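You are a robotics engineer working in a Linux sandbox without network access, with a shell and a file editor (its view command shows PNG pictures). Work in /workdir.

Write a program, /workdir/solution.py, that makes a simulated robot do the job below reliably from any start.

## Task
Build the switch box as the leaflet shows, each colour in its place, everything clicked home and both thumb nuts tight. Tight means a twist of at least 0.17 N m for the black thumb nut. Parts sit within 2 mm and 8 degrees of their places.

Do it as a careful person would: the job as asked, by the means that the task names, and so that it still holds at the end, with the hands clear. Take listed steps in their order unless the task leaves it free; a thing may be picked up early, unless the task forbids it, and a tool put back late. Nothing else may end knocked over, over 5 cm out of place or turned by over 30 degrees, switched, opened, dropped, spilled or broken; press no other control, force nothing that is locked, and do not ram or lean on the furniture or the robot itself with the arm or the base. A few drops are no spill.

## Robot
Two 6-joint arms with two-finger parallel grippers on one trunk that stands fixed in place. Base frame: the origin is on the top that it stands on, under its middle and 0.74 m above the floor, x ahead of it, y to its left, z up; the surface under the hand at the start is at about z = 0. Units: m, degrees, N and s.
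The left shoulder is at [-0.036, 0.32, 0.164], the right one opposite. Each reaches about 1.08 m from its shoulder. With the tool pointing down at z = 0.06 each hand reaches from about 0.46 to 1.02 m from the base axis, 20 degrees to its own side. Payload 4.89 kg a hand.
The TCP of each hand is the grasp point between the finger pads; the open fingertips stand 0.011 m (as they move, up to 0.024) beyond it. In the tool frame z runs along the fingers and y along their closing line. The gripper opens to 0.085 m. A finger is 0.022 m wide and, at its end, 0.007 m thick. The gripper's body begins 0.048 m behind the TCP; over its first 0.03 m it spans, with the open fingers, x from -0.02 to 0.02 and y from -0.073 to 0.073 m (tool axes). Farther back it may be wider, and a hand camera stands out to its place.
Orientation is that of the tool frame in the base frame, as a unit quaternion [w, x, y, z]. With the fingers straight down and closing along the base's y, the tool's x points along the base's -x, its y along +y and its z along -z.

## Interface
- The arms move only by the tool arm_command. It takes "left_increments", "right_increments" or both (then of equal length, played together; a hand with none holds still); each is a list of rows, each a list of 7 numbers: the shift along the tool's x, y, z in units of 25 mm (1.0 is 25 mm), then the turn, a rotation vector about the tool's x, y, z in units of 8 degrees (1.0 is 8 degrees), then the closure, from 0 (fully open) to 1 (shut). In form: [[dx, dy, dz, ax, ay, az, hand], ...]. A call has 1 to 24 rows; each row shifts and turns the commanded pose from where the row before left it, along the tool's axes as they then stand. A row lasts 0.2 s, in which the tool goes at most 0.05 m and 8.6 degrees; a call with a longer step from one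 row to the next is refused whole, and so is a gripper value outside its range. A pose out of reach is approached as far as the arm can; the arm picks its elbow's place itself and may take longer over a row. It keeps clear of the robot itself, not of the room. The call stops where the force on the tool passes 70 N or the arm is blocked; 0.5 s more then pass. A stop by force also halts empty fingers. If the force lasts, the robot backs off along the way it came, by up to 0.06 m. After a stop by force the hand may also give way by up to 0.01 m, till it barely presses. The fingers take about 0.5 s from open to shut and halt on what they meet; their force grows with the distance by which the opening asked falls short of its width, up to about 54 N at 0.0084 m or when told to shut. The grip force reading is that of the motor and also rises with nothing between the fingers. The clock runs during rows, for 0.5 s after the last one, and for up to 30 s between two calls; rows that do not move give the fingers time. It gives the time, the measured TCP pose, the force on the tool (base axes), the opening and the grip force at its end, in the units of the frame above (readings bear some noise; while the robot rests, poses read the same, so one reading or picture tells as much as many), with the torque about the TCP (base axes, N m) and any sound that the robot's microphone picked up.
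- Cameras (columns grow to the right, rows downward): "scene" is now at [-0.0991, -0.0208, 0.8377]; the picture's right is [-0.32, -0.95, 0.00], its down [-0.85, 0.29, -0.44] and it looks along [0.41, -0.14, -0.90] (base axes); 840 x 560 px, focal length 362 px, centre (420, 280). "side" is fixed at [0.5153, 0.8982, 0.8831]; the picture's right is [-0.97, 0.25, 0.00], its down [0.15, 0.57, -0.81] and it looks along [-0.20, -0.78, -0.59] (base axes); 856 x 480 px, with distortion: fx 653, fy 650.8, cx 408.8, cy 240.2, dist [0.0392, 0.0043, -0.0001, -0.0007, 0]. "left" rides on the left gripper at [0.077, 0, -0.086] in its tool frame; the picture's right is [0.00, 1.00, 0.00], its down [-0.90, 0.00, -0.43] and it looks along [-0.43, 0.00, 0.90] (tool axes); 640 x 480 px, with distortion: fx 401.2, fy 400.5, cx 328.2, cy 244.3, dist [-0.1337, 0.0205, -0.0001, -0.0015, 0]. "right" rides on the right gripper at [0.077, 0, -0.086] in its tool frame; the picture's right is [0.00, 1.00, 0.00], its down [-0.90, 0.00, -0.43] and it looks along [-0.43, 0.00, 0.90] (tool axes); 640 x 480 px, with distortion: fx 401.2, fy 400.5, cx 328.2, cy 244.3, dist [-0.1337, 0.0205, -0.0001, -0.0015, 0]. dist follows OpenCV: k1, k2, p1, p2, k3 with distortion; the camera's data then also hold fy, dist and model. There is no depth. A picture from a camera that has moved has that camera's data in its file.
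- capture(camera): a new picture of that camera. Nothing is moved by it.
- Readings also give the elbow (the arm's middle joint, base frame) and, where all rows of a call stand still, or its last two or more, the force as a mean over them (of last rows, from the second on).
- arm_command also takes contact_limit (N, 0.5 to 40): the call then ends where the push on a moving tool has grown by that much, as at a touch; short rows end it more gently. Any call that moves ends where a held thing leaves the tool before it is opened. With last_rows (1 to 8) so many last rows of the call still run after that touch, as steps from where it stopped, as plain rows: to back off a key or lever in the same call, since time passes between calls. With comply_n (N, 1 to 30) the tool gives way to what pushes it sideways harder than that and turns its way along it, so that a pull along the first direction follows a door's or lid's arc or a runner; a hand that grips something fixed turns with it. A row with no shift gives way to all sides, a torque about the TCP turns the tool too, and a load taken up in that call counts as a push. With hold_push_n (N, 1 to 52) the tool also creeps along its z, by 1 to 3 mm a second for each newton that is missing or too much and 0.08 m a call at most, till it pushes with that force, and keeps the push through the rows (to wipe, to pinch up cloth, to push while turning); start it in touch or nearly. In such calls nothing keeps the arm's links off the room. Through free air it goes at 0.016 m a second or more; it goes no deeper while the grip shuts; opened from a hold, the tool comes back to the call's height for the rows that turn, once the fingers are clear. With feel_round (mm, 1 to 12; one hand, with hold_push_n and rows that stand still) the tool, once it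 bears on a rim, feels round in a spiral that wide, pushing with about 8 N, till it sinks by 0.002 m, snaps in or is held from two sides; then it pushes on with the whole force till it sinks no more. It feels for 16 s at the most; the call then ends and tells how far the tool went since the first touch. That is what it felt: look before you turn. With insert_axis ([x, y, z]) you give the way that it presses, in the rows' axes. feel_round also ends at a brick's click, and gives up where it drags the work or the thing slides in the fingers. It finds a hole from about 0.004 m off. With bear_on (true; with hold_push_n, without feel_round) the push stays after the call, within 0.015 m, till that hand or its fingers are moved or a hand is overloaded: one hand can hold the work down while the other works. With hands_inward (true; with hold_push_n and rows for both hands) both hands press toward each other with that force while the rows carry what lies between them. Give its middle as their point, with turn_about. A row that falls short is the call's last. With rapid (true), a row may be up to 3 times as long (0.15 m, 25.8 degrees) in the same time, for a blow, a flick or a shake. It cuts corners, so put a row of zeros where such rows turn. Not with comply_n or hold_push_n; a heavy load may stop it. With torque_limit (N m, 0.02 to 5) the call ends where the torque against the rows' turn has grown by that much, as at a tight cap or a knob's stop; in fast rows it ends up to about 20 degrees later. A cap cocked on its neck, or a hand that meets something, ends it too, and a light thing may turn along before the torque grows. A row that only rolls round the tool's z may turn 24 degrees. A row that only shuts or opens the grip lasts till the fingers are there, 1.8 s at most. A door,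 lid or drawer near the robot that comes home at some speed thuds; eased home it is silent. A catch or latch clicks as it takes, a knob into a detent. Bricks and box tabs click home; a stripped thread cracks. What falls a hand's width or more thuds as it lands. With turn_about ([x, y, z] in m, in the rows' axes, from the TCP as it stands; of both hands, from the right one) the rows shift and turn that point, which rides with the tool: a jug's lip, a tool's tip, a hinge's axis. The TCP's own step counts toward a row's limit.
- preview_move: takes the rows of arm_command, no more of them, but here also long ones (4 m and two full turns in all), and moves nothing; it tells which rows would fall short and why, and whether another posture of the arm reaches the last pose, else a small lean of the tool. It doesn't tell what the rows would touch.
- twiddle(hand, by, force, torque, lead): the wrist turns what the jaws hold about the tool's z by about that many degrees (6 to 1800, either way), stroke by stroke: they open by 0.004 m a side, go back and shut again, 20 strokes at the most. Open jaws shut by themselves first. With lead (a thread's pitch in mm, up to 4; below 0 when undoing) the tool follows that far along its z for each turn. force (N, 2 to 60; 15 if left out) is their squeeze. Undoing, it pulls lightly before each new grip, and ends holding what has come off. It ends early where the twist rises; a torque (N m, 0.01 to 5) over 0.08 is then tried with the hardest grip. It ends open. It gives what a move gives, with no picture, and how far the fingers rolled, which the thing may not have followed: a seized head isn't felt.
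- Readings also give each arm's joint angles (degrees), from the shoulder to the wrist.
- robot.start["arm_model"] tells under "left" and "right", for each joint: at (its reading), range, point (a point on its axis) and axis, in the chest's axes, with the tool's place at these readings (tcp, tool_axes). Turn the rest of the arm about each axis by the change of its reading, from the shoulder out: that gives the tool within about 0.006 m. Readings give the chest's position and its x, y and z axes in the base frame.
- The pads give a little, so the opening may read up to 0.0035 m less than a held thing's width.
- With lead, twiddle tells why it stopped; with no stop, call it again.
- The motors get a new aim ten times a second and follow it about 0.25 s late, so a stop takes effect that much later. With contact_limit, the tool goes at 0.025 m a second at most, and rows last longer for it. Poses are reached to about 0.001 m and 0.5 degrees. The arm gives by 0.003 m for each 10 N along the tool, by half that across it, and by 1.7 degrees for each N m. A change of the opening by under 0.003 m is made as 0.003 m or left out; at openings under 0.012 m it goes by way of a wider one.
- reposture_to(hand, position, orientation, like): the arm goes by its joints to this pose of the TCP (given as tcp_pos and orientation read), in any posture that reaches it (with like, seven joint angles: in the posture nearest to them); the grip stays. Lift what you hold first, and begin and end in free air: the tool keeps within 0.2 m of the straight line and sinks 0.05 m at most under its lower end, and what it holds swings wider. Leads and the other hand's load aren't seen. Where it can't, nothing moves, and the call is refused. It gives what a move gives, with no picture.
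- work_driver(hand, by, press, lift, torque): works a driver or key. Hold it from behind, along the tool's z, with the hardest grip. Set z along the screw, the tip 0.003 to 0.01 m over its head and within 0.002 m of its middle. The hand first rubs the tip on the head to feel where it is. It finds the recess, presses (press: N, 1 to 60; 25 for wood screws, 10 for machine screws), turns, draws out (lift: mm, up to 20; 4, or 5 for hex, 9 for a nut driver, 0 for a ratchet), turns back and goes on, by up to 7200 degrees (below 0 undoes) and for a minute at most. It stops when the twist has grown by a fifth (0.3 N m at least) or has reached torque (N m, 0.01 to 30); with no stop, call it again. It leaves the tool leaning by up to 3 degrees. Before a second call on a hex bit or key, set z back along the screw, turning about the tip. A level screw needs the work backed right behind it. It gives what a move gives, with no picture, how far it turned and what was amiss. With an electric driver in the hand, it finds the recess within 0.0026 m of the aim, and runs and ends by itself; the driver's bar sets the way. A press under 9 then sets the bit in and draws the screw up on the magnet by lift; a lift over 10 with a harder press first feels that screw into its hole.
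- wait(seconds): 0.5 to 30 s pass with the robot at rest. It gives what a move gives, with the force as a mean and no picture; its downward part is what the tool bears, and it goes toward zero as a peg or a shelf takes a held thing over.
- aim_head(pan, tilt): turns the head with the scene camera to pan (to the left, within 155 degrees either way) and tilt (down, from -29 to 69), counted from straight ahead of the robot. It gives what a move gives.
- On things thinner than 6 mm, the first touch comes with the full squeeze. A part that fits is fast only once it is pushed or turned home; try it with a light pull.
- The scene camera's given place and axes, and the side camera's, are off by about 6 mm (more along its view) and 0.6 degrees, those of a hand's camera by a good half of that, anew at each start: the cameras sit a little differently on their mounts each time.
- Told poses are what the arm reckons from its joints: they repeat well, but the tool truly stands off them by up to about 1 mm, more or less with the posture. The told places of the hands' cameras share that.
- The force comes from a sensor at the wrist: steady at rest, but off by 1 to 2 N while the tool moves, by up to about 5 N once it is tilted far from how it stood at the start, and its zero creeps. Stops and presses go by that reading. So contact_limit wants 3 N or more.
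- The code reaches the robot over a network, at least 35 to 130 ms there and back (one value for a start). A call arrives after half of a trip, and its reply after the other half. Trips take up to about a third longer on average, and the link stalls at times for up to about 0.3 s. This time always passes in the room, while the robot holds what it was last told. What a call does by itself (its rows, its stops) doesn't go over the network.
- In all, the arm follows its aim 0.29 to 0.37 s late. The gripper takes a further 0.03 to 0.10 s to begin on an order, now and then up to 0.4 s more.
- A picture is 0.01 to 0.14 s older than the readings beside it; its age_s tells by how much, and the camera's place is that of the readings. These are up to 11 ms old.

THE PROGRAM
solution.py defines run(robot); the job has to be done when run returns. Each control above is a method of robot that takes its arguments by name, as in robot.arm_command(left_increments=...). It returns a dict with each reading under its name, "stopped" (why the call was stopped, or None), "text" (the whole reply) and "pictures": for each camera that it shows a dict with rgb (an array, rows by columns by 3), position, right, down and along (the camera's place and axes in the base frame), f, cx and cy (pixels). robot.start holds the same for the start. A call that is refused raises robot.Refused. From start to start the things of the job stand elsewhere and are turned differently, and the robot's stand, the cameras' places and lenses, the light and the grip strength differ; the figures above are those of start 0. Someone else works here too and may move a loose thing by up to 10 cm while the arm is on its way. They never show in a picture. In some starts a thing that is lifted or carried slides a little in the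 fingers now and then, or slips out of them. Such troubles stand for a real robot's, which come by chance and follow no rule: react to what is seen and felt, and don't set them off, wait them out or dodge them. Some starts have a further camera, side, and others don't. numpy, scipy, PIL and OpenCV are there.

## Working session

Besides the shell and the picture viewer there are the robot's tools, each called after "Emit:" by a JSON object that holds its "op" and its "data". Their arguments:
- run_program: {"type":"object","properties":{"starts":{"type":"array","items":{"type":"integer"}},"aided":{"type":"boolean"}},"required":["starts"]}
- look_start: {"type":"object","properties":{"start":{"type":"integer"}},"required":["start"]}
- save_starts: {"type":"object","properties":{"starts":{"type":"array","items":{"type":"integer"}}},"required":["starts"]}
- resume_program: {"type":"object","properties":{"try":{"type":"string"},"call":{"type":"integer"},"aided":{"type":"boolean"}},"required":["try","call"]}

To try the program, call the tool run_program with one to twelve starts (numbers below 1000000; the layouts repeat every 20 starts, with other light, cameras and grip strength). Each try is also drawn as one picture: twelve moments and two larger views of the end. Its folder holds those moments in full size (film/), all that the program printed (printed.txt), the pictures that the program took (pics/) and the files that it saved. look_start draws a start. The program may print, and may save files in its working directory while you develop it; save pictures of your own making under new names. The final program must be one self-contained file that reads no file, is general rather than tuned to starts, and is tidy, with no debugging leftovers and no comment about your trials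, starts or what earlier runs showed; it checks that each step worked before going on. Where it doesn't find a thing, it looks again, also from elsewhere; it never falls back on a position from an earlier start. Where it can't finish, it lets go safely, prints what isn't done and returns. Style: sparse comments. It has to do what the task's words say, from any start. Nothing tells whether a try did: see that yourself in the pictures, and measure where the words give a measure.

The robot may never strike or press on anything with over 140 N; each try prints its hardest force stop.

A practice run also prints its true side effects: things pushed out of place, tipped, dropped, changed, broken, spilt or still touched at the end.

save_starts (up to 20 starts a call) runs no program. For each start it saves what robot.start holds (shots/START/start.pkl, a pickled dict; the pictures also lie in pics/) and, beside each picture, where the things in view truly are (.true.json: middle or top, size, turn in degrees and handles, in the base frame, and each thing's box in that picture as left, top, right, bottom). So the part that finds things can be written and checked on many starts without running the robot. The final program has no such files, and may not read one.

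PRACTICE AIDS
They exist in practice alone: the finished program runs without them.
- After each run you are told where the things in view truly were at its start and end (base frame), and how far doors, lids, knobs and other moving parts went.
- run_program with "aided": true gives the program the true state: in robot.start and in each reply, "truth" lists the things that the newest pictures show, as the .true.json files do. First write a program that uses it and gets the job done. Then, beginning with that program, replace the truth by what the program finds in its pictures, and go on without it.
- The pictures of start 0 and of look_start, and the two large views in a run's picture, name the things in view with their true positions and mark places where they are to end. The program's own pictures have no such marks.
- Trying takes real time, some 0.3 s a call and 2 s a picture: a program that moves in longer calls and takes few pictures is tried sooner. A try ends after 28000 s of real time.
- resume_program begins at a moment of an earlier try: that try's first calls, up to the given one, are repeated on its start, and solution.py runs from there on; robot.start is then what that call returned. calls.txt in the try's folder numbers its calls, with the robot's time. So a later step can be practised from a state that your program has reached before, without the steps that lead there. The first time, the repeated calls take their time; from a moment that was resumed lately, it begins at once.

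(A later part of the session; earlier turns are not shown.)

```bash
cd /workdir; cat src/d_view.py src/e_find.py; cat dev/trace.py
```

```text
# ---------------------------------------------------------------- pictures

def camera_pose(picture):
    u, _, v = np.linalg.svd(np.array([picture['right'], picture['down'], picture['along']], float).T)
    return frame(u @ v, picture['position'])


class View:
    """A picture with its lens, its place and the boxes that block its sight."""

    def __init__(self, picture, T=None):
        self.rgb = np.ascontiguousarray(picture['rgb'][..., :3])
        self.T = camera_pose(picture) if T is None else T
        self.focal = np.array([picture['f'], picture.get('fy', picture['f'])], float)
        self.centre = np.array([picture['cx'], picture['cy']], float)
        self.dist = np.array(picture.get('dist', [0] * 5), float)
        self.size = np.array(self.rgb.shape[1::-1])
        self.screens = Boxes()
        self.mat = mat_colour([self])

    @property
    def eye(self):
        return self.T[:3, 3]

    def light(self):
        return cv2.GaussianBlur((self.rgb.astype(np.float32) / 255) ** 2.2, (0, 0), 0.6)

    def colour(self):
        """Scaled so that the mat has its usual colour."""
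        return cv2.GaussianBlur(self.rgb.astype(np.float32), (0, 0), 0.7) * (np.array([0.545, 1, 0.83]) / self.mat).astype(np.float32)

    def project(self, points):
        q = (np.asarray(points, float) - self.eye) @ self.T[:3, :3]
        depth = np.maximum(q[..., 2], 1e-3)
        x, y = q[..., 0] / depth, q[..., 1] / depth
        r = np.minimum(x * x + y * y, 2.0)
        k1, k2, p1, p2, k3 = self.dist
        gain = 1 + r * (k1 + r * (k2 + r * k3))
        bent = np.stack([x * gain + 2 * p1 * x * y + p2 * (r + 2 * x * x), y * gain + p1 * (r + 2 * y * y) + 2 * p2 * x * y], -1)
        return bent * self.focal + self.centre

    def shows(self, points, screens=None, border=3):
        pixels = self.project(points)
        inside = ((pixels > border) & (pixels < self.size - 1 - border)).all(-1)
        return inside & ~(self.screens if screens is None else screens).hide(self.eye, points)

    def sample(self, image, pixels, how=cv2.INTER_LINEAR):
        return cv2.remap(image, np.clip(pixels, -9, 9999).astype(np.float32), None, how, borderMode=cv2.BORDER_REPLICATE)


def mat_colour(views):
    rgb = np.concatenate([view.rgb[::8, ::8].reshape(-1, 3) for view in views]).astype(float)
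    green = (rgb[:, 1] > 1.25 * rgb[:, 0]) & (rgb[:, 1] > 1.03 * rgb[:, 2]) & (rgb[:, 1] > 40)
    return np.median(rgb[green], 0) if green.sum() > 100 else np.array([60.0, 112, 93])


def outline(view, shape, T, screens):
    """Points on the edges that the view shows, with their normals in the picture and their worth."""
    eye = apply(inv(T), view.eye)
    front = (shape.normals @ eye > shape.offsets)[shape.sides]
    sharp = dot(*shape.normals[shape.sides.T]) < 0.7
    keep = (front.sum(1) == 1) | (front.all(1) & sharp)
    ends, sides = shape.edges[keep], shape.sides[keep]
    pixels = view.project(apply(T, ends))
    length = np.minimum(norm(pixels[:, 1] - pixels[:, 0]), 900)
    counts = np.ceil(length / max(2.0, length.sum() / 900)).astype(int) * (length > 0.4)
    edge = np.repeat(np.arange(len(ends)), counts)
    share = (np.arange(len(edge)) - (np.cumsum(counts) - counts)[edge] + 0.5) / counts[edge]
    along = (ends[:, 1] - ends[:, 0])[edge]
    points = ends[edge, 0] + share[:, None] * along
    rays = points - eye
    across = unit(cross(along, rays)) * norm(rays)[:, None] / view.focal[0]
    faces = shape.cast(eye, np.concatenate([rays + k * across for k in (-0.03, 0.03, -2, 2)])).reshape(4, -1)
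    own = (faces[:2, :, None] == sides[edge]).any((0, 2))
    other = shape.materials[faces[0]] != shape.materials[faces[1]]
    crease = dot(*shape.normals[faces[:2]]) < 0.7
    roomy = (shape.materials[faces[:2]] == shape.materials[faces[2:]]).all(0)
    worth = own * np.where(other, np.where(roomy, 1, 0.4), 0.3 * crease * (faces[:2] == faces[2:]).all(0))
    worth *= np.minimum((length / np.maximum(counts, 1))[edge] / 2, 1)
    keep = (worth > 0) & view.shows(apply(T, points), screens, 6)
    points, across = points[keep], across[keep]
    normals = unit(view.project(apply(T, points + across)) - view.project(apply(T, points)))
    tangents = unit(view.project(apply(T, points + 0.01 * along[keep])) - view.project(apply(T, points)))
    return points, unit(normals - dot(normals, tangents)[:, None] * tangents), worth[keep]


def steps(view, pixels, normals, reach):
    """Steps in colour along each normal, in half pixels: how far off they lie and how clear they are."""
    offsets = np.arange(-2 * reach - 2, 2 * reach + 3) / 2
    lines = pixels[:, None] + offsets[:, None] * normals[:, None]
    colour = sum(view.sample(view.light, lines + k * normals[:, None, ::-1] * [1, -1], cv2.INTER_CUBIC) for k in (-0.8, 0.8)) / 2
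    rise = norm(colour[:, 2:] - colour[:, :-2])
    contrast = (rise / (norm(colour[:, 2:] + colour[:, :-2]) / 2 + 0.25 * view.light[::16, ::16].mean()))[:, 1:-1]
    a, b, c = rise[:, :-2], rise[:, 1:-1], rise[:, 2:]
    places = offsets[2:-2] + 0.25 * np.clip((a - c) / np.minimum(a - 2 * b + c, -1e-9), -1, 1)
    return places, contrast ** 2 / (contrast ** 2 + 0.08 ** 2) * ((b >= a) & (b > c))


def linearise(sights, T, shifts, reach):
    """For each edge point: its pixels per move of T and per shift or swelling of a picture, its worth and the steps near it."""
    parts = []
    for k, (view, shape, parent, screens) in enumerate(sights):
        points, normals, worth = outline(view, shape, parent @ T, screens)
        if len(points):
            pixels = view.project(apply(parent @ T, points))
            slope = np.stack([dot(view.project(apply(parent @ moved(T, 1e-5 * e), points)) - pixels, normals) for e in (X, Y, Z)], 1) / 1e-5
            arms = (points - sights[0][1].middle) @ T[:3, :3].T
            out = (pixels - pixels.mean(0)) / (norm(pixels.std(0)) + 1)
            J = np.c_[slope, cross(arms, slope), np.kron(np.eye(len(sights))[k], np.c_[normals, dot(out, normals)])]
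            parts.append((J, worth, *steps(view, pixels + shifts[3 * k:3 * k + 2] + shifts[3 * k + 2] * out, normals, reach)))
    return [np.concatenate(column) for column in zip(*parts)]


def nudged(T, middle, step):
    R = expm(step[3:]) @ T[:3, :3]
    return frame(R, apply(T, middle) + step[:3] - R @ middle)


def best_jump(J, worth, clear, spread):
    """Try random moves for the one that meets the most steps."""
    random = np.random.default_rng(0)
    some = random.choice(len(J), 300, p=worth / worth.sum())
    J, clear, middle = J[some], clear[some], clear.shape[1] // 2
    moves = random.normal(size=(2500, 6)) * 1.3
    for blur, jitter in ((5, 0.25), (3.5, 0.12), (2.5, 0.06), (2, 0)):
        table = cv2.GaussianBlur(clear, (0, 1), blur) * blur * 2.5
        cells = np.clip(np.rint(2 * (moves * spread) @ J.T).astype(int) + middle, 0, 2 * middle)
        merit = np.minimum(table, 1)[np.arange(len(J)), cells].mean(1) - 0.004 * (moves ** 2).sum(1)
        best = moves[np.argsort(-merit)[:40]]
        moves = np.r_[best, np.repeat(best, 20, 0) + random.normal(size=(800, 6)) * jitter]
    return best[0] * spread


def fit(sights, T, spread, wide=0, slack=0.01, reaches=(2.5, 2, 1.5, 1, 1)):
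    """Draw a pose onto the edges in pictures; returns it with the share of edges met.

    A sight is a view, a shape, the frame that T counts from and the boxes that hide the shape. Spread tells how
    far T may be off along (mm) and about (degrees) that frame's axes. Wide is a first search and slack the error
    of each picture, both in pixels.
    """
    start, middle, share = T, sights[0][1].middle, 0.0
    shifts = np.zeros(3 * len(sights))
    slack = np.minimum((shifts[::3] + slack)[:, None], (9, 9, 0.25))
    spread = np.r_[np.array(spread, float) * np.repeat([MM, np.pi / 180], 3), slack.ravel()]
    if wide and (found := linearise(sights, T, shifts, wide)):
        T = nudged(T, middle, best_jump(found[0][:, :6], found[1], found[3], spread[:6]))
    for reach in reaches:
        if not (found := linearise(sights, T, shifts, int(2 * reach) + 1)):
            return start, 0.0
        J, worth, places, clear = found
        off = np.r_[apply(T, middle) - apply(start, middle), logm(T[:3, :3] @ start[:3, :3].T), shifts]
        step = np.zeros(len(off))
        for _ in range(4):
            left = places - (J @ step)[:, None]
            pick = np.arange(len(J)), (clear * np.exp(-0.5 * (left / reach) ** 2)).argmax(1)
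            weight = worth * clear[pick] / (1 + (left[pick] / (0.7 * reach)) ** 2) ** 2 / reach ** 2
            step = np.linalg.solve((J.T * weight) @ J + np.diag(spread ** -2), (J.T * weight) @ places[pick] - off / spread ** 2)
        T, shifts = nudged(T, middle, step[:6]), shifts + step[6:]
        share = (worth * clear[pick] * np.exp(-0.5 * (left[pick] / 0.7) ** 2)).sum() / worth.sum()
    return T, share


# ---------------------------------------------------------------- finding things

# Each material is a path through (red against green, yellow against blue, log brightness) from plain to glaring.
TINTS = {
    'mat': [(-0.52, -0.06, -0.55), (-0.46, -0.05, 0.1)],
    'dark': [(-0.35, -0.06, -1.3), (0, 0, -1.4), (0, 0, -0.15)],
    'black': [(-0.1, 0, -2.2), (0, 0, -1.1)],
    'hole': [(-0.45, -0.05, -0.5), (-0.35, -0.05, -1.4), (0, 0, -1.6), (0, 0, -0.6)],
    'steel': [(-0.1, 0, 0.0), (0, 0, 0.9)],
    'grey': [(-0.15, -0.02, -0.4), (0, 0, 0.1), (0, 0, 0.6)],
    'stud': [(-0.3, -0.03, -0.5), (0, 0, 0), (0, 0, 0.8)],
    'wine': [(0.4, 0.18, -0.9), (0.2, 0.1, -0.3), (0.06, 0.03, 0.5)],
    'brass': [(0.1, 0.4, -0.6), (0.27, 0.53, 0), (0.2, 0.72, 0.2), (0.08, 0.25, 0.7)],
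    'brown': [(0.3, 0.5, -0.7), (0.45, 0.6, -0.1), (0.15, 0.2, 0.45)],
    'red': [(0.8, 0.45, -0.8), (1.3, 0.7, -0.2), (0.35, 0.2, 0.35)],
    'yellow': [(0.05, 0.85, -0.5), (0.2, 1.08, 0.25), (0.08, 0.35, 0.65)],
    'blue': [(-0.45, -0.75, -0.8), (-0.35, -0.97, -0.1), (-0.08, -0.28, 0.45)],
    'green': [(-0.8, 0.15, -0.8), (-0.92, 0.24, -0.3), (-0.3, 0.1, 0.3)],
}


def likeness(colours, material):
    """From 0 to 1, how well colours pass for a material."""
    r, g, b = np.moveaxis(colours, -1, 0)
    level = (r + g + b) / 3 + 0.1
    scale = np.array([0.1, 0.06 if material in ('mat', 'green') else 0.09, 0.25], np.float32)
    tint = np.stack([(r - g) / level, ((r + g) / 2 - b) / level, np.log(np.maximum(level, 0.05))], -1) / scale
    path = np.array(TINTS[material], np.float32) / scale
    gaps = []
    for a, c in zip(path, path[1:]):
        off = tint - a
        off -= np.clip(off @ (c - a) / dot(c - a, c - a), 0, 1)[..., None] * (c - a)
        gaps.append(np.einsum('...i,...i', off, off))
    return np.exp(-0.5 * np.min(gaps, 0))


def resemblance(sights, T):
    """How well the colours under a shape's faces suit their materials, from 0 to 1."""
    scores = {}
    for view, shape, parent, screens in sights:
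        eye = apply(inv(parent @ T), view.eye)
        across = axes(X + 0.37 * Y, shape.middle - eye)[:, :2]
        points = shape.middle + (np.mgrid[-1:1:36j, -1:1:36j].reshape(2, -1).T * shape.radius) @ across.T
        faces = shape.cast(eye, points - eye)
        points, faces = points[faces >= 0], faces[faces >= 0]
        rays = points - eye
        depth = (shape.offsets[faces] - shape.normals[faces] @ eye) / dot(shape.normals[faces], rays)
        points = apply(parent @ T, eye + depth[:, None] * rays)
        shown = view.shows(points, screens)
        for material in set(shape.materials[faces[shown]]):
            pixels = view.project(points[shown & (shape.materials[faces] == material)])
            scores.setdefault(material, []).extend(likeness(view.sample(view.colour, pixels[None])[0], material))
    weights = [len(values) ** 0.5 for values in scores.values()]
    return float(np.exp(np.average([np.log(np.mean(v) + 0.02) for v in scores.values()], weights=weights))) if scores else 0.0


def edge_field(image, faint):
    """Two channels that give the direction of edges and are near 1 in size wherever one is clear."""
    image = cv2.GaussianBlur(image, (0, 0), 0.6).reshape(*image.shape[:2], -1)
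    gx, gy = np.gradient(image, axis=(0, 1))
    size = (gx * gx + gy * gy).sum(-1) + faint ** 2
    return [(gx * gx - gy * gy).sum(-1) / size, (2 * gx * gy).sum(-1) / size]


class Chart:
    """A patch of the bench from straight above, put together from the steepest views."""

    def __init__(self, views, low, high, pitch, height):
        self.low, self.pitch = np.array(low, float), pitch
        self.size = [fft.next_fast_len(int(n), True) for n in (np.array(high) - low) / pitch]
        grid = self.low + pitch * np.moveaxis(np.indices(self.size), 0, -1)
        self.points = np.dstack([grid, height(grid) if callable(height) else np.full(self.size, height)])
        total, weight, self.clear = 0, 1e-12, np.zeros(self.size, np.float32)
        for view in views:
            shown = view.shows(self.points[::3, ::3]).astype(np.float32)
            shown = cv2.resize(cv2.erode(shown, np.ones((3, 3))), None, fx=3, fy=3)[:self.size[0], :self.size[1]]
            if shown.any():
                colour = view.sample(view.colour, view.project(self.points))
                w = shown ** 4 * (unit(view.eye - self.points)[..., 2] ** 60 + 1e-7)
                total, weight = total + w[..., None] * colour, weight + w
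                self.clear = np.maximum(self.clear, shown * likeness(colour, 'mat'))
        self.colour = (total / weight[..., None] if np.ndim(weight) else np.zeros((*self.size, 3))).astype(np.float32)
        self.seen = np.broadcast_to(weight > 1e-9, self.size)
        self.edges = [fft.rfft2(e * self.seen) for e in edge_field(self.colour, 0.025 + 0.04 * self.colour.mean(-1))]
        self.spectrum = functools.cache(lambda material: fft.rfft2(likeness(self.colour, material) * self.seen))

    def correlate(self, spectra, layers):
        return fft.irfft2(sum(s * fft.rfft2(np.float32(layer), self.size).conj() for s, layer in zip(spectra, layers)), self.size)

    def match(self, shape, stance, yaws, count, where=True):
        """The best places for a shape in this stance: score, x, y and turn about the vertical."""
        n = int(shape.radius / self.pitch) + 3
        grid = np.moveaxis(np.mgrid[-3 * n - 1:3 * n + 2, -3 * n - 1:3 * n + 2], 0, -1).reshape(-1, 2) * self.pitch / 3
        faces = shape.cast(shape.middle + np.c_[grid, np.ones(len(grid))] @ stance, np.tile(-stance[2], (len(grid), 1)))
        names = shape.materials[faces].reshape(6 * n + 3, -1)
        materials = [m for m in sorted(set(names.flat)) if m]
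        weights = np.array([(names == m).sum() for m in materials]) ** 0.4
        best, turns = np.full(self.size, -99, np.float32), np.zeros(self.size)
        for yaw in yaws:
            spin = cv2.getRotationMatrix2D((3 * n + 1, 3 * n + 1), float(yaw), 1)
            masks = [cv2.resize(cv2.warpAffine(np.float32(names == m), spin, names.shape), (2 * n + 1,) * 2, interpolation=cv2.INTER_AREA)
< truncated lines 268-278 >
...rn [(np.exp(best[i, j]), *self.points[i, j, :2], turns[i, j]) for i, j in peaks]


class Thing:
    """Something to find: its shape, the ways it may lie, and where it is."""

    def __init__(self, name, shape, stances=(), seat=(0, 0, 0)):
        self.name, self.kind, self.shape, self.stances = name, name.split()[-1], shape, stances
        self.seat = frame(p=np.array(seat) * MM)
        self.round = self.kind in ('nut', 'lamp')
        self.T = self.grip = None
        self.placed = False

    @property
    def centre(self):
        return apply(self.T, self.shape.middle)

    def resting(self, R, x, y, floor):
        T = frame(R, np.array([x, y, 0]) - R @ self.shape.middle)
        return moved(T, (floor - apply(T, self.shape.points)[:, 2].min()) * Z)


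LEVEL, LOOSE, FIXED = (2.5, 2.5, 0.5, 1, 1, 8), (2.5, 2.5, 3, 7, 7, 8), (6, 6, 1, 0.2, 0.2, 3)


def best_views(views, shape, T, count, clutter):
    """The views that show most of a thing, and most steeply."""
    corners = apply(T, shape.boxes.corners().reshape(-1, 3))
    rated = []
    for view in views:
        way = view.eye - corners.mean(0)
        rated.append(view.shows(corners).mean() ** 3 * unit(way)[2] ** 2 / norm(way))
    return [(views[k], shape, np.eye(4), views[k].screens + clutter) for k in np.argsort(rated)[::-1][:count] if rated[k] > 0.15 * max(rated)]


def refine(views, shape, T, spread, clutter=Boxes(), slack=0.8):
    """Fit a rough pose; returns its merit and the pose."""
    sights = best_views(views, shape, T, 3, clutter)
    if not sights:
        return 0.0, T
    wide = int(2 + 0.4 * spread[0] * 2.2 / norm(sights[0][0].eye - T[:3, 3]))
    T, share = fit(sights, T, spread, wide, slack, (2.5, 1.5, 1, 1))
    return share * resemblance(sights, T), T


def find_large(shape, views, height, yaws, low=(0, -0.7), high=(0.7, 0.7), z=0.0, pattern=None, clutter=Boxes()):
    """Merit and pose of a thing that stands level; its pattern lies at that height."""
    chart, pattern = Chart(views, low, high, 0.004, height + z), pattern or shape
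    found = [refine(views, shape, flat(x, y, yaw + half, z) @ frame(p=-pattern.middle * [1, 1, 0]), FIXED, clutter)
             for _, x, y, yaw in chart.match(pattern, np.eye(3), yaws, 3) for half in ((0, 180) if len(yaws) > 30 else (0,))]
    return max(found, key=lambda f: f[0], default=(0.0, None))


def over(stand, points, margin=0.0):
    local = (np.asarray(points)[..., :2] - stand.T[:2, 3]) @ stand.T[:2, :2]
    return (abs(local) < stand.shape.size[:2] / 2 + margin).all(-1)


def top(stand):
    return stand.T[2, 3] + {'tray': FOAM, 'chassis': PLATE, 'cover': DECK}[stand.kind] * MM


def floor(stands, points, margin=0.0):
    return np.max([over(stand, points, margin) * top(stand) for stand in stands] + [np.zeros(np.shape(points)[:-1])], 0)


def guesses(thing, stands, R, x, y):
    """The ways a part may rest at this spot, each with how far it may be off."""
    spot = np.array([x, y, 0])
    low = float(floor(stands, spot, -0.003))
    for height in {low, float(floor(stands, spot, 0.003))}:
        yield thing.resting(R, x, y, height), LEVEL
    for stand in stands:
        if over(stand, spot, -0.003):
            if stand.kind == 'chassis':
                yield from ((thing.resting(R, x, y, z * MM), LOOSE) for z in (PLATE + 2, SOCKET))
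            elif R[2, 2] > 0.9 and thing.kind in ('fuse', 'rocker', 'relay'):
                yield thing.resting(R, x, y, top(stand) - 0.0065), (2.5, 2.5, 2, 3, 3, 8)
        elif over(stand, spot, thing.shape.radius) and top(stand) < low + 0.02:
            local = apply(inv(stand.T), spot) * [1, 1, 0]
            half = stand.shape.size * [0.5, 0.5, 0] - [0.003, 0.003, 0]
            away = stand.T[:3, :3] @ (local - np.clip(local, -half, half))
            yield from ((thing.resting(turn(cross(Z, away), lean) @ R, x, y, low), LOOSE) for lean in (15, 30))


def candidates(thing, views, chart, stands, where, count, least=0.0):
    """Fitted poses of a part with their merits."""
    spots = [(score * weight, weight, turn(Z, yaw) @ stance, x, y) for stance, yaws, weight in thing.stances if weight >= least
             for score, x, y, yaw in chart.match(thing.shape, stance, yaws, count, where)]
    spots.sort(key=lambda spot: -spot[0])
    found = []
    for score, weight, R, x, y in spots[:count]:
        if score > 0.3 * spots[0][0]:
            for T, spread in guesses(thing, stands, R, x, y):
                merit, T = refine(views, thing.shape, T, spread)
                found.append((merit * weight * (0.93 if spread is LOOSE else 1), T))
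    return found


def reads_upright(views, T):
    """Above zero if the meter's face reads 88.8 V from this side, below zero if from the other."""
    text = np.zeros((64, 160), np.float32)
    for x, y in itertools.product((27, 59, 107), (21, 42)):
        cv2.ellipse(text, (x, y), (11, 10), 0, 0, 360, 1.0, 5)
    cv2.polylines(text, [np.array([(135, 39), (144, 59), (153, 39)])], False, 3.0, 4)
    grid = np.dstack([*np.meshgrid(np.linspace(-20, 20, 160), np.linspace(8, -8, 64)), np.full((64, 160), 3.5)]) * MM

    def detail(image):
        return unit((cv2.GaussianBlur(image, (0, 0), 3) - cv2.GaussianBlur(image, (0, 0), 12)).ravel())

    faces = [view.sample(view.colour, view.project(apply(T, grid))).sum(-1) for view in views if view.shows(apply(T, grid[::9, ::9])).all()]
    return sum(detail(face) @ (detail(text) - detail(text)[::-1]) for face in faces)


def make_parts():
    """The small parts in the leaflet's order, with the ways they may lie and their seats."""
    full, half = range(0, 360, 15), range(0, 180, 15)
    up, down, deck = np.eye(3), turn(X, 180), PLATE + DECK
    flanks = [(turn(X, 88), full, 0.8), (turn(X, -88), full, 0.8)]
    fuses = [Thing(f'{c} fuse', fuse(c), [(turn(Y, -87), full, 1), (up, half, 0.9), flanks[0]], (x, 0, SOCKET)) for c, x in FUSE_X.items()]
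    relay = Thing('relay', RELAY, [(turn(X, 90), full, 1), (turn(X, -90), full, 0.97), (turn(Y, 90), full, 0.8),
                                   (turn(Y, -90), full, 0.8), (down, full, 0.8), (up, half, 0.7)], (-52, 0, SOCKET))
    nuts = [Thing(f'{k} nut', NUT, [(up, [0], 1), (down, [0], 0.97), (turn(X, 90), full, 0.8)], (x, 0, deck))
            for k, x in (('first', -97), ('second', 97))]
    meter = Thing('meter', METER, [(up, range(0, 180, 10), 1), (down, half, 0.7), *flanks], (-52, 0, deck))
    rockers = [Thing(f'{c} rocker', rocker(c), [(turn(Y, -84), full, 1), (turn(Y, 84), full, 0.97), (up, full, 0.9), *flanks], (x, -9, deck))
               for c, x in PANEL_X.items()]
    lamps = [Thing(f'{c} lamp', lamp(c), [(turn(Y, -84), full, 1), (up, [0], 0.8)], (x, 17, deck)) for c, x in PANEL_X.items()]
    return [*fuses, relay, *nuts, meter, *rockers, *lamps]


import pickle,time,copy,os,traceback
np.set_printoptions(suppress=True,precision=2,linewidth=200)
MOVES=open('moves.pkl','wb'); LOG=open('log.txt','w')
S=dict(calls=0,depth=0,truth={},n=0,bench=None)
def say(*a): print('%6.1f #%d '%(S['bench'].last['clock'],S['calls'])+' '*S['depth']+' '.join(str(x) for x in a),flush=True,file=LOG)
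def six(T): return np.r_[T[:3,3]*1000,np.degrees(logm(T[:3,:3]))].round(2)
def short(v):
    if isinstance(v,(Hand,Thing)): return v.name
    if isinstance(v,Pick): return 'pick %s w%.1f o%.1f tilt%.0f p%s'%(v.hand.name,v.width*1e3,v.opening*1e3,slant((S['thing'].T@inv(v.grip))[:3,2],-Z),(v.grip[:3,3]*1e3).round(1))
    if isinstance(v,(bool,np.bool_,type(None))): return str(v)
    if isinstance(v,(float,np.floating)): return '%.3f'%v
    if isinstance(v,tuple): return '('+','.join(short(x) for x in v)+')'
    if isinstance(v,np.ndarray) and v.shape==(4,4): return str((v[:3,3]*1e3).round(1))
    return type(v).__name__
def wrap(cls,name,quiet=False):
    f=getattr(cls,name)
    def g(self,*a,**k):
        t=time.process_time(); S['depth']+=1
        try: r=f(self,*a,**k)
        except Trouble as e:
            S['depth']-=1; say(name,*[x.name for x in a if isinstance(x,(Hand,Thing))],'TROUBLE',e); raise
        S['depth']-=1
        if not quiet or not r: say(name,*[x.name for x in a if isinstance(x,(Hand,Thing))],'->',short(r),'cpu %.1f'%(time.process_time()-t))
        return r
    setattr(cls,name,g)
def overlay(items,tag,scale=3,box=55):
    ims=[]
    for view,pairs in items:
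        c=view.project(apply(pairs[0][1],pairs[0][0].middle)); r=max(box,int(pairs[0][0].radius*420/norm(view.eye-pairs[0][1][:3,3]))); sc=scale*box/r
        M=np.array([[sc,0,-(c[0]-r)*sc],[0,sc,-(c[1]-r)*sc]]); im=cv2.warpAffine(view.rgb,M,(2*box*scale,2*box*scale),flags=cv2.INTER_CUBIC)
        im=np.clip(im*(120/view.mat[1]),0,255).astype(np.uint8)
        for (shape,T,screens),col in zip(pairs,((255,0,255),(255,255,0))):
            p,_,w=outline(view,shape,T,screens)
            for q in (view.project(apply(T,p))-(c-r))*sc*16: cv2.circle(im,(int(q[0]),int(q[1])),11,col,-1,cv2.LINE_AA,4)
        ims.append(im)
    im=np.hstack(ims); cv2.putText(im,'%d %s'%(S['calls'],tag),(2,13),0,.5,(255,255,255),1); os.makedirs('ov',exist_ok=True)
    cv2.imwrite('ov/%04d_%s.jpg'%(S['calls'],tag.replace(' ','_')),im[...,::-1],[1,92])
_call=Cell.call
def call(self,name,**k):
    S['calls']+=1; r=_call(self,name,**k)
    if name=='capture': S['shot']=S.get('shot',0)+1
    if name=='arm_command':
        h=self.hands['right_increments' in k]; pickle.dump((S['calls'],h.name,k,r,h.pose,h.joints,h.force,h.width),MOVES); MOVES.flush()
    for t in self.last.get('truth') or []: S['truth'][t['name']+(str(np.round(t['centre'][:2],1)) if 'nut' in t['name'] else '')]=t
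    extra=[l[:110] for l in self.last['text'].split('\n') if l.startswith(('heard','fingers rolled')) or 'fell short' in l or 'fall short' in l]
    if r and 'changed by as much' not in r or extra: say('  !',(r or '')[:130],*extra)
    return r
Cell.call=call
_gauge=Assembler.gauge
def gauge(self,hand,views,parents=None,*a,**k):
    th=hand.load; before=th.grip.copy(); m=_gauge(self,hand,views,parents,*a,**k); P=parents or [hand.pose]*len(views)
    d=np.r_[(apply(th.grip,th.shape.middle)-apply(before,th.shape.middle))*1000,np.degrees(logm(th.grip[:3,:3]@before[:3,:3].T))].round(2)
    say('gauge',hand.name,len(views),'merit %.2f'%m,'change',d,'w %.1f'%(hand.width*1e3))
    overlay([(v,[(th.shape,p@th.grip,v.screens+self.clutter())]+([(self.base.shape,p@inv(hand.pose)@self.base.T,v.screens+hand.body().at(p))] if parents else [])) for v,p in zip(views,P)],'gauge '+th.name)
    return m
Assembler.gauge=gauge
_confirm=Assembler.confirm
def confirm(self,thing,first,last):
    before=thing.centre; r=_confirm(self,thing,first,last)
    say('confirm',r,'merit %.2f %.2f'%tuple(refine([v],thing.shape,thing.T,(1,1,1,1,1,1))[0] for v in(first,last)),'change',((thing.centre-before)*1e3).round(1),'at',(thing.centre*1e3).round(1),'low %.1f'%(apply(thing.T,thing.shape.points)[:,2].min()*1e3),'up',thing.T[2,:3].round(2))
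    overlay([(v,[(thing.shape,thing.T,None)]) for v in(first,last)],'confirm '+thing.name); return r
Assembler.confirm=confirm
_spot=Bench.spot_parts
def spot_parts(self,parts,*a,**k):
    r=_spot(self,parts,*a,**k); say('spot',*['%s %.2f'%(p.name[:1]+p.kind,r[p][0] if p in r else 0) for p in parts]); return r
Bench.spot_parts=spot_parts
_reg=Bench.register
def register(self,view,*a):
    T,s=_reg(self,view,*a); say('register %.2f'%s,six(inv(self.base.T)@T)); return T,s
Bench.register=register
_left=Assembler.left_to_go
def left_to_go(self,hand,T):
    r=_left(self,hand,T); say('left %.2f'%r,'side',((hand.pose-T)[:2,3]@self.chassis.T[:2,:2]*1e3).round(2),'F',hand.force); return r
Assembler.left_to_go=left_to_go
_bear=Assembler.bear_down
def bear_down(self,hand,most,lowest,*a):
    log=[]; f=hand.follow
    def follow(*a,**k):
        n=self.snaps; r=f(*a,**k); log.append('%.1f:%.0f(%.0f,%.0f)%s'%((hand.pose[2,3]-lowest)*1e3,*(hand.force-hand.zero)[[2,0,1]],'*'*(self.snaps>n))); return r
    hand.follow=follow
    try: return _bear(self,hand,most,lowest,*a)
    finally: del hand.follow; say('bear',*log)
Assembler.bear_down=bear_down
for n in 'yields any_pick drag pick_up hand_over put_down search take_stock enter press screw_down tighten twiddle recover come_over'.split(): wrap(Assembler,n)
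for n in 'look meeting locate suits step_aside adjusted drive'.split(): wrap(Assembler,n,True)
wrap(Hand,'calibrate')
_set_in=Assembler.set_in
def set_in(self,thing):
    S['thing']=thing
    mat=copy.copy(self.mat); mat.spectrum=mat.edges=mat.colour=None
    pickle.dump(dict(things=[{k:v for k,v in t.__dict__.items() if k not in('shape','stances','seen')} for t in self.things],furniture=self.furniture.__dict__,mat=mat.__dict__,
        hands=[dict(mount=h.mount,mat=h.mat,aim=h.aim,opening=h.opening,span=h.span,load=h.load and h.load.name) for h in self.hands]),open('state%d.pkl'%S['calls'],'wb'))
    say('=====',thing.name,None if thing.T is None else (thing.centre*1e3).round(0))
    if thing.name==globals().get('UNTIL'): raise SystemExit
    if thing.placed: return
    try: _set_in(self,thing)
    except Trouble as e: say('SETBACK',thing.name,e); raise
    if S['truth']:
        self.call('capture',camera='scene'); ch=[t for t in S['truth'].values() if 'chassis' in t['name']][0]; C=flat(*ch['centre'][:2],ch['yaw'])
        for t in self.last['truth']:
            if all(w in t['name'] for w in thing.name.replace('first','').replace('second','').split()): say('TRUE',(apply(inv(C),t['centre'])-apply(thing.seat,thing.shape.middle)).round(4)*1e3,t['yaw']-ch['yaw'],t['tilt'])
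Assembler.set_in=set_in
def run(robot):
    b=S['bench']=Assembler(robot)
    try:
        if globals().get('RESUME'):
            st=pickle.load(open('/workdir/runs/%s/state%d.pkl'%RESUME,'rb')); S['calls']=RESUME[1]
            for t,d in zip(b.things,st['things']): t.__dict__.update(d)
            b.furniture=Boxes(**st['furniture']); b.mat=Chart.__new__(Chart); b.mat.__dict__.update(st['mat'])
            for h,d in zip(b.hands,st['hands']): h.__dict__.update(d); h.load=next((t for t in b.things if t.name==d['load']),None)
            b.build()
        else: b.build()
    except SystemExit: pass
    except Exception: print(traceback.format_exc()); say(traceback.format_exc())
    say('END cpu %.0f'%time.process_time())
_twist=Assembler.twist
def twist(self,hand,*a):
    r=_twist(self,hand,*a); say('twist%d %.3f'%(a[0],r),'F',hand.force,'j6 %.0f'%hand.joints[5],'z %.2f'%(hand.pose[2,3]*1e3)); return r
Assembler.twist=twist
_picture=Hand.picture
def picture(self):
    v=_picture(self); b=self.cell
    pickle.dump(dict(call=S['calls'],hand=self.name,png=cv2.imencode('.png',v.rgb)[1],view={k:(x.__dict__ if k=='screens' else x) for k,x in v.__dict__.items() if k not in('rgb','hand')},
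        things=[(t.T,t.grip,t.placed) for t in b.things],hands=[(h.pose,h.width,h.joints,h.mount,h.load and h.load.name) for h in b.hands]),SHOTS); SHOTS.flush()
    return v
SHOTS=open('shots.pkl','wb'); Hand.picture=picture
```

```bash
cd /workdir; for s in 42 44 47 49 53; do echo "== $s"; grep -n -E "twiddle|tighten|screw_down|rolled|crack|===== (first|second|meter)" runs/024_start$s/log.txt | cut -c1-210 | head -34; done
```

```text
== 42
225: 650.2 #487 ===== first nut [176.  52.   8.]
241: 745.4 #514     !  fingers rolled: 900.0
242: 745.4 #514  twiddle left -> (0.003,None) cpu 0.0
244: 808.7 #517     !  fingers rolled: 900.0
245: 808.7 #517  twiddle left -> (0.001,None) cpu 0.0
247: 846.0 #520     ! the twist at the wrist rose to the torque asked for fingers rolled: 413.0
248: 846.0 #520  twiddle left -> (0.002,str) cpu 0.0
269: 956.5 #625  tighten left first nut -> 0.165 cpu 0.3
291:1079.5 #742  tighten left first nut -> 0.202 cpu 0.3
307:1163.9 #823  tighten left first nut -> 0.158 cpu 0.2
308:1163.9 #823 screw_down left first nut -> False cpu 1.2
313:1168.2 #827 ===== first nut [301. 234.  69.]
318:1187.4 #833     ! the twist at the wrist rose to the torque asked for fingers rolled: 0.0
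319:1187.4 #833  twiddle right -> (-0.000,str) cpu 0.0
342:1319.4 #958  tighten right first nut -> 0.182 cpu 0.3
362:1434.7 #1067  tighten right first nut -> 0.196 cpu 0.3
381:1541.4 #1168  tighten right first nut -> 0.237 cpu 0.3
382:1541.4 #1168 screw_down right first nut -> True cpu 0.9
383:1542.7 #1169 ===== second nut [ 221. -110.    8.]
399:1636.4 #1197     !  fingers rolled: 900.0
400:1636.4 #1197  twiddle right -> (0.001,None) cpu 0.0
402:1700.3 #1200     !  fingers rolled: 900.0
403:1700.3 #1200  twiddle right -> (0.003,None) cpu 0.0
405:1736.7 #1203     ! the twist at the wrist rose to the torque asked for fingers rolled: 341.0
406:1736.7 #1203  twiddle right -> (0.001,str) cpu 0.0
423:1820.8 #1284  tighten right second nut -> 0.176 cpu 0.2
445:1939.8 #1397  tighten right second nut -> 0.174 cpu 0.3
462:2033.3 #1486  tighten right second nut -> 0.209 cpu 0.2
463:2033.3 #1486 screw_down right second nut -> False cpu 1.1
468:2039.8 #1490 ===== second nut [297.  35.  70.]
473:2058.1 #1495     ! the twist at the wrist rose to the torque asked for fingers rolled: 0.0
474:2058.1 #1495  twiddle right -> (-0.000,str) cpu 0.0
490:2143.4 #1576  tighten right second nut -> 0.185 cpu 0.2
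503:2215.7 #1645  tighten right second nut -> 0.162 cpu 0.2
== 44
137: 457.5 #290 ===== first nut [ 434. -296.    8.]
154: 565.4 #322     !  fingers rolled: 900.0
155: 565.4 #322  twiddle left -> (0.002,None) cpu 0.0
157: 630.3 #325     !  fingers rolled: 900.0
158: 630.3 #325  twiddle left -> (0.003,None) cpu 0.0
160: 667.1 #328     ! the twist at the wrist rose to the torque asked for fingers rolled: 341.0
161: 667.1 #328  twiddle left -> (0.002,str) cpu 0.0
182: 783.1 #433  tighten left first nut -> 0.107 cpu 0.2
204: 909.2 #546  tighten left first nut -> 0.151 cpu 0.3
218: 986.3 #615  tighten left first nut -> 0.164 cpu 0.2
219: 986.3 #615 screw_down left first nut -> False cpu 1.1
224: 991.5 #619 ===== first nut [328. 147.  71.]
229:1013.4 #625     ! the twist at the wrist rose to the torque asked for fingers rolled: 0.0
230:1013.4 #625  twiddle right -> (0.000,str) cpu 0.0
251:1130.3 #730  tighten right first nut -> 0.155 cpu 0.3
276:1282.9 #867  tighten right first nut -> 0.214 cpu 0.3
301:1436.2 #1004  tighten right first nut -> 0.228 cpu 0.3
302:1436.2 #1004 screw_down right first nut -> False cpu 1.0
307:1442.1 #1008 ===== first nut [329. 142.  76.]
312:1449.3 #1013     ! the grip shut on nothing fingers rolled: 0.0
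313:1449.3 #1013  twiddle left -> (-0.002,str) cpu 0.0
314:1451.6 #1014     ! the jaws are shut, and hold nothing fingers rolled: 0.0
315:1451.6 #1014  twiddle left -> (0.000,str) cpu 0.0
317:1455.1 #1017     ! the jaws are shut, and hold nothing fingers rolled: 0.0
318:1455.1 #1017  twiddle left -> (0.000,str) cpu 0.0
319:1457.4 #1018     ! the jaws are shut, and hold nothing fingers rolled: 0.0
320:1457.4 #1018  twiddle left -> (0.000,str) cpu 0.0
322:1460.9 #1021     ! the jaws are shut, and hold nothing fingers rolled: 0.0
323:1460.9 #1021  twiddle left -> (0.000,str) cpu 0.0
324:1463.2 #1022     ! the jaws are shut, and hold nothing fingers rolled: 0.0
325:1463.2 #1022  twiddle left -> (0.000,str) cpu 0.0
327:1466.6 #1025     ! the jaws are shut, and hold nothing fingers rolled: 0.0
328:1466.6 #1025  twiddle left -> (0.000,str) cpu 0.0
329:1468.9 #1026     ! the jaws are shut, and hold nothing fingers rolled: 0.0
== 47
169: 514.2 #355 ===== first nut [ 436. -160.    8.]
186: 628.3 #388     !  fingers rolled: 900.0
187: 628.3 #388  twiddle right -> (0.003,None) cpu 0.0
189: 691.7 #391     !  fingers rolled: 900.0
190: 691.7 #391  twiddle right -> (0.001,None) cpu 0.0
192: 727.8 #394     ! the twist at the wrist rose to the torque asked for fingers rolled: 344.0
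193: 727.8 #394  twiddle right -> (0.001,str) cpu 0.0
212: 825.9 #483  tighten right first nut -> 0.134 cpu 0.2
235: 960.1 #604  tighten right first nut -> 0.181 cpu 0.3
257:1085.4 #717  tighten right first nut -> 0.174 cpu 0.3
258:1085.4 #717 screw_down right first nut -> False cpu 1.2
263:1091.3 #721 ===== first nut [307. 189.  70.]
272:1114.9 #729     ! the twist at the wrist rose to the torque asked for fingers rolled: 0.0
273:1114.9 #729  twiddle right -> (0.000,str) cpu 0.0
295:1239.6 #842  tighten right first nut -> 0.171 cpu 0.3
317:1374.4 #963  tighten right first nut -> 0.181 cpu 0.3
340:1514.6 #1088  tighten right first nut -> 0.206 cpu 0.3
341:1514.6 #1088 screw_down right first nut -> False cpu 1.0
346:1522.5 #1093 ===== first nut [346. 192.  74.]
351:1542.1 #1098     ! the twist at the wrist rose to the torque asked for fingers rolled: 0.0
352:1542.1 #1098  twiddle left -> (0.000,str) cpu 0.0
353:1553.6 #1099     ! the twist at the wrist rose to the torque asked for fingers rolled: 0.0
354:1553.6 #1099  twiddle left -> (0.000,str) cpu 0.0
356:1566.3 #1102     ! the twist at the wrist rose to the torque asked for fingers rolled: 0.0
357:1566.3 #1102  twiddle left -> (0.000,str) cpu 0.0
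358:1578.2 #1103     ! the twist at the wrist rose to the torque asked for fingers rolled: 0.0
359:1578.2 #1103  twiddle left -> (-0.000,str) cpu 0.0
361:1590.6 #1106     ! the twist at the wrist rose to the torque asked for fingers rolled: 0.0
362:1590.6 #1106  twiddle left -> (-0.000,str) cpu 0.0
363:1602.4 #1107     ! the twist at the wrist rose to the torque asked for fingers rolled: 0.0
364:1602.4 #1107  twiddle left -> (-0.000,str) cpu 0.0
366:1614.5 #1110     ! the twist at the wrist rose to the torque asked for fingers rolled: 0.0
367:1614.5 #1110  twiddle left -> (-0.001,str) cpu 0.0
368:1626.1 #1111     ! the twist at the wrist rose to the torque asked for fingers rolled: 0.0
== 49
267: 770.6 #599 ===== first nut [213. -99.   8.]
285: 873.7 #635     !  fingers rolled: 900.0
286: 873.7 #635  twiddle right -> (0.002,None) cpu 0.0
288: 937.1 #638     !  fingers rolled: 900.0
289: 937.1 #638  twiddle right -> (0.003,None) cpu 0.0
291: 973.9 #641     ! the twist at the wrist rose to the torque asked for fingers rolled: 342.0
292: 973.9 #641  twiddle right -> (0.001,str) cpu 0.0
313:1080.8 #746  tighten right first nut -> 0.165 cpu 0.3
337:1211.7 #875  tighten right first nut -> 0.198 cpu 0.3
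362:1352.1 #1012  tighten right first nut -> 0.204 cpu 0.3
363:1352.1 #1012 screw_down right first nut -> False cpu 1.3
368:1357.6 #1016 ===== first nut [182.  11.  76.]
373:1365.8 #1021     ! the grip shut on nothing fingers rolled: 0.0
374:1365.8 #1021  twiddle right -> (-0.001,str) cpu 0.0
375:1368.0 #1022     ! the jaws are shut, and hold nothing fingers rolled: 0.0
376:1368.0 #1022  twiddle right -> (0.000,str) cpu 0.0
378:1371.4 #1025     ! the jaws are shut, and hold nothing fingers rolled: 0.0
379:1371.4 #1025  twiddle right -> (0.000,str) cpu 0.0
380:1373.6 #1026     ! the jaws are shut, and hold nothing fingers rolled: 0.0
381:1373.6 #1026  twiddle right -> (0.000,str) cpu 0.0
383:1376.9 #1029     ! the jaws are shut, and hold nothing fingers rolled: 0.0
384:1376.9 #1029  twiddle right -> (0.000,str) cpu 0.0
385:1379.1 #1030     ! the jaws are shut, and hold nothing fingers rolled: 0.0
386:1379.1 #1030  twiddle right -> (0.000,str) cpu 0.0
388:1382.5 #1033     ! the jaws are shut, and hold nothing fingers rolled: 0.0
389:1382.5 #1033  twiddle right -> (0.000,str) cpu 0.0
390:1384.6 #1034     ! the jaws are shut, and hold nothing fingers rolled: 0.0
391:1384.6 #1034  twiddle right -> (0.000,str) cpu 0.0
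393:1387.9 #1037     ! the jaws are shut, and hold nothing fingers rolled: 0.0
394:1387.9 #1037  twiddle right -> (0.000,str) cpu 0.0
395:1390.1 #1038     ! the jaws are shut, and hold nothing fingers rolled: 0.0
396:1390.1 #1038  twiddle right -> (0.000,str) cpu 0.0
398:1393.4 #1041     ! the jaws are shut, and hold nothing fingers rolled: 0.0
399:1393.4 #1041  twiddle right -> (0.000,str) cpu 0.0
== 53
168: 441.9 #325 ===== first nut [ 394. -257.    8.]
184: 547.9 #355     !  fingers rolled: 900.0
185: 547.9 #355  twiddle right -> (0.001,None) cpu 0.0
187: 611.4 #358     !  fingers rolled: 900.0
188: 611.4 #358  twiddle right -> (0.002,None) cpu 0.0
190: 647.1 #361     ! the twist at the wrist rose to the torque asked for fingers rolled: 354.0
191: 647.1 #361  twiddle right -> (0.001,str) cpu 0.0
212: 755.7 #466  tighten right first nut -> 0.159 cpu 0.2
226: 827.8 #535  tighten right first nut -> 0.143 cpu 0.2
246: 932.0 #636  tighten right first nut -> 0.194 cpu 0.3
247: 932.0 #636 screw_down right first nut -> False cpu 1.3
252: 937.5 #640 ===== first nut [127. 241.  70.]
257: 955.2 #645     ! the twist at the wrist rose to the torque asked for fingers rolled: 0.0
258: 955.2 #645  twiddle right -> (-0.001,str) cpu 0.0
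273:1031.2 #718  tighten right first nut -> 0.211 cpu 0.2
289:1115.5 #799  tighten right first nut -> 0.196 cpu 0.2
313:1249.5 #928  tighten right first nut -> 0.241 cpu 0.3
314:1249.5 #928 screw_down right first nut -> True cpu 0.9
315:1250.8 #929 ===== second nut [ 276. -267.    8.]
333:1357.4 #960     !  fingers rolled: 900.0
334:1357.4 #960  twiddle left -> (0.001,None) cpu 0.0
336:1420.3 #963     !  fingers rolled: 900.0
337:1420.3 #963  twiddle left -> (0.002,None) cpu 0.0
339:1456.4 #966     ! the twist at the wrist rose to the torque asked for fingers rolled: 344.0
340:1456.4 #966  twiddle left -> (0.001,str) cpu 0.0
359:1548.2 #1055  tighten left second nut -> 0.169 cpu 0.2
376:1631.8 #1136  tighten left second nut -> 0.185 cpu 0.2
399:1761.5 #1261  tighten left second nut -> 0.170 cpu 0.3
400:1761.5 #1261 screw_down left second nut -> False cpu 1.0
405:1768.6 #1266 ===== second nut [262. 102.  70.]
410:1785.7 #1271     ! the twist at the wrist rose to the torque asked for fingers rolled: 0.0
411:1785.7 #1271  twiddle right -> (-0.000,str) cpu 0.0
424:1853.1 #1336  tighten right second nut -> 0.184 cpu 0.2
437:1924.6 #1405  tighten right second nut -> 0.220 cpu 0.2
```

```bash
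cd /workdir; ls runs/024_start44; cat runs/024_start44/printed.txt | cut -c1-300 | head -60; cat dev/log.sh tmp/f.py dev/sub.py
```

```text
calls.txt
film
film.png
log.txt
moves.pkl
ov
pics
printed.txt
shots.pkl
solution.py
state1008.pkl
state1046.pkl
state1117.pkl
state112.pkl
state1256.pkl
state1264.pkl
state1402.pkl
state1478.pkl
state155.pkl
state1616.pkl
state208.pkl
state250.pkl
state290.pkl
state34.pkl
state619.pkl
state72.pkl
first nut: it is not home
first nut: it is not home
first nut: it is not home
first nut: it is not home
first nut: it does not go in
first nut: it sits badly in the hand
first nut: it does not go in
first nut: it sits badly in the hand
first nut: it does not go in
first nut: it does not go in
Not done: first nut, second nut, meter, red rocker, green rocker, yellow rocker, blue rocker, red lamp, green lamp, yellow lamp, blue lamp
#!/bin/bash
# log.sh run lo hi [grep] : compact log
R=$(ls -d /workdir/runs/$1* | tail -1); F=$R/log.txt; [ -f $F ] || F=$R/printed.txt
awk -v a=$2 -v b=$3 '{n=substr($2,2)+0} (n>=a && n<=b) || $2 !~ /^#/' $F | grep -E "${4:-.}" | sed -E 's/ cpu [0-9]\.[0-9]//; s/^ *[0-9.]+ #/#/; s/\[ +/[/g; s/ +\]/]/g' | tr -s ' ' | cut -c1-${5:-170}
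import sys,pickle,numpy as np
np.set_printoptions(suppress=True,precision=1,linewidth=200)
def records(p):
    f=open(p,'rb')
    while True:
        try: yield pickle.load(f)
        except EOFError: return
run,lo,hi=sys.argv[1],int(sys.argv[2]),int(sys.argv[3])
for c,h,k,r,T,q,F,w in records(f'runs/{run}/moves.pkl'):
    if lo<=c<=hi: print(c,h,(T[:3,3]*1e3).round(2).tolist(),'Ftool',F@T[:3,:3],'w %.1f'%(w*1e3),'tilt',np.degrees(T[2,:2]).round(2).tolist())
def sub(path, old, new, n=1):
    path='/workdir/src/'+path+'.py' if '/' not in path else path
    s=open(path).read(); assert s.count(old)>=1, (path, old); open(path,'w').write(s.replace(old,new,n))
def between(path, a, b, new):
    path='/workdir/src/'+path+'.py' if '/' not in path else path
    s=open(path).read(); i=s.index(a); j=s.index(b,i) if b else len(s); open(path,'w').write(s[:i]+new+s[j:])
```

```bash
cd /workdir; dev/log.sh 024_start44 316 625 | head -80
```

```text
#316 left 7.64 side [0.22 -0.08] F [-0.2 0.8 -0.8]
#316 enter left first nut -> True
#316 left 7.64 side [0.22 -0.08] F [-0.2 0.8 -0.8]
#320 register 0.78 [0.03 0.23 0.35 0.06 0.05 -0.09]
#322 ! fingers rolled: 900.0
#322 twiddle left -> (0.002,None)
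#323 register 0.77 [0. -0.28 0.09 -0.01 -0.04 0.28]
#325 ! fingers rolled: 900.0
#325 twiddle left -> (0.003,None)
#326 register 0.75 [-0.09 0.12 -0.13 -0.03 0.07 -0.02]
#328 ! the twist at the wrist rose to the torque asked for fingers rolled: 341.0
#328 twiddle left -> (0.002,str)
#329 register 0.75 [-0.19 0.29 -0.29 0.04 -0.09 0.]
#338 twist8 -0.011 F [-0.4 0.5 -0.9] j6 12 z 91.90
#343 twist2 0.075 F [1.1 0.4 1.8] j6 4 z 92.00
#347 twist2 0.055 F [-1.7 1.1 6.] j6 -4 z 92.00
#351 twist2 0.235 F [2.1 1.3 3.8] j6 -12 z 91.90
#359 twist8 0.046 F [1.8 0.9 3.7] j6 -12 z 91.60
#363 twist2 0.050 F [-0.1 1.3 4.6] j6 -20 z 91.40
#367 twist2 0.010 F [-1.9 0.7 5.5] j6 -28 z 91.30
#371 twist2 0.035 F [-0.6 0.9 3.8] j6 -36 z 91.00
#375 twist2 0.265 F [1.2 0.6 3.1] j6 -44 z 90.90
#383 twist8 0.024 F [0.6 0.4 2.7] j6 -44 z 90.60
#387 twist2 0.265 F [0.4 0.5 4.5] j6 -52 z 90.50
#395 twist8 0.096 F [-0.6 0.7 6.1] j6 -52 z 90.50
#399 twist2 0.190 F [-2.1 1.1 8.2] j6 -60 z 90.40
#407 twist8 0.095 F [-1.8 0.3 5.7] j6 -60 z 90.20
#411 twist2 0.160 F [0.7 2. 6.6] j6 -68 z 90.10
#415 twist2 0.255 F [1.6 -0.8 -0.4] j6 -76 z 89.80
#423 twist8 0.048 F [-2. 1.8 4.8] j6 -76 z 89.70
#427 twist2 0.110 F [-0.5 2.5 6.5] j6 -84 z 89.60
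#431 twist2 -0.010 F [-1.8 1.1 2.7] j6 -92 z 89.50
#433 tighten left first nut -> 0.107
#434 register 0.74 [1.2 -0.65 0.02 -0.09 -0.06 -0.14]
#443 twist8 -0.029 F [-0.1 0.6 -1.2] j6 12 z 92.00
#448 twist2 0.085 F [0.3 -0.7 0.4] j6 4 z 91.90
#452 twist2 0.245 F [-2.3 1.5 8.9] j6 -4 z 91.60
#460 twist8 0.021 F [-1.8 -0.2 7.8] j6 -4 z 91.50
#464 twist2 0.045 F [-2.1 0.6 4.4] j6 -12 z 91.80
#468 twist2 0.005 F [-2.9 0.5 5.6] j6 -20 z 91.50
#472 twist2 0.115 F [-1.4 4. 4.8] j6 -28 z 91.20
#476 twist2 0.045 F [0.9 3.8 3.7] j6 -36 z 91.00
#480 twist2 0.220 F [-0.7 1.4 3.9] j6 -44 z 90.70
#488 twist8 0.123 F [-0.8 0. 1.4] j6 -44 z 90.60
#492 twist2 0.220 F [2.6 1.7 4.2] j6 -52 z 90.20
#500 twist8 0.089 F [3.7 1.4 4.] j6 -52 z 90.10
#504 twist2 0.095 F [1.3 0.1 2.9] j6 -60 z 89.80
#508 twist2 0.150 F [1.6 0.4 2.4] j6 -68 z 89.80
#512 twist2 0.225 F [-2.9 1.9 8.] j6 -76 z 89.60
#520 twist8 0.118 F [-2.6 1.5 7.7] j6 -76 z 89.40
#524 twist2 0.185 F [2.7 0.6 3.4] j6 -84 z 89.30
#532 twist8 0.115 F [0.5 1.5 5.6] j6 -84 z 89.30
#536 twist2 0.200 F [5.1 0.9 1.2] j6 -92 z 89.10
#544 twist8 0.062 F [4.2 0.8 2.] j6 -92 z 89.10
#546 tighten left first nut -> 0.151
#547 register 0.76 [0.85 -0.11 0.44 0.02 0.05 -0.36]
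#556 twist8 -0.033 F [0.1 0.4 -1.3] j6 12 z 92.30
#561 twist2 0.210 F [0. 1. 2.5] j6 4 z 92.10
#569 twist8 0.071 F [-1. 0.6 3.2] j6 4 z 92.00
#573 twist2 0.040 F [-1.5 0. 6.2] j6 -4 z 91.80
#577 twist2 0.125 F [1.1 1.1 2.] j6 -12 z 91.80
#581 twist2 0.125 F [-1.1 0.2 3.8] j6 -20 z 91.50
#585 twist2 0.205 F [-2. 1.6 8.4] j6 -28 z 91.00
#593 twist8 0.105 F [1.1 1.3 3.6] j6 -28 z 90.50
#597 twist2 0.085 F [-1.9 2.7 6.] j6 -36 z 90.40
#601 twist2 0.045 F [4.3 1.6 -1.] j6 -44 z 90.20
#605 twist2 0.205 F [-1.1 0.1 4.9] j6 -52 z 89.80
#613 twist8 0.131 F [-0.5 1.3 5.9] j6 -52 z 89.60
#615 tighten left first nut -> 0.164
#615 screw_down left first nut -> False
#616 SETBACK first nut it is not home
#619 spot fnut 0.15
#619 search first nut -> None
#619 recover first nut -> None
#619 ===== first nut [328. 147. 71.]
#619 pick_up first nut -> None
#622 register 0.82 [0.6 -0.34 -0.09 -0.02 0.08 -0.6]
#622 come_over first nut -> right
#623 register 0.83 [0.03 -0.01 -0.07 0.02 0.02 0.02]
#625 ! the twist at the wrist rose to the torque asked for fingers rolled: 0.0
```

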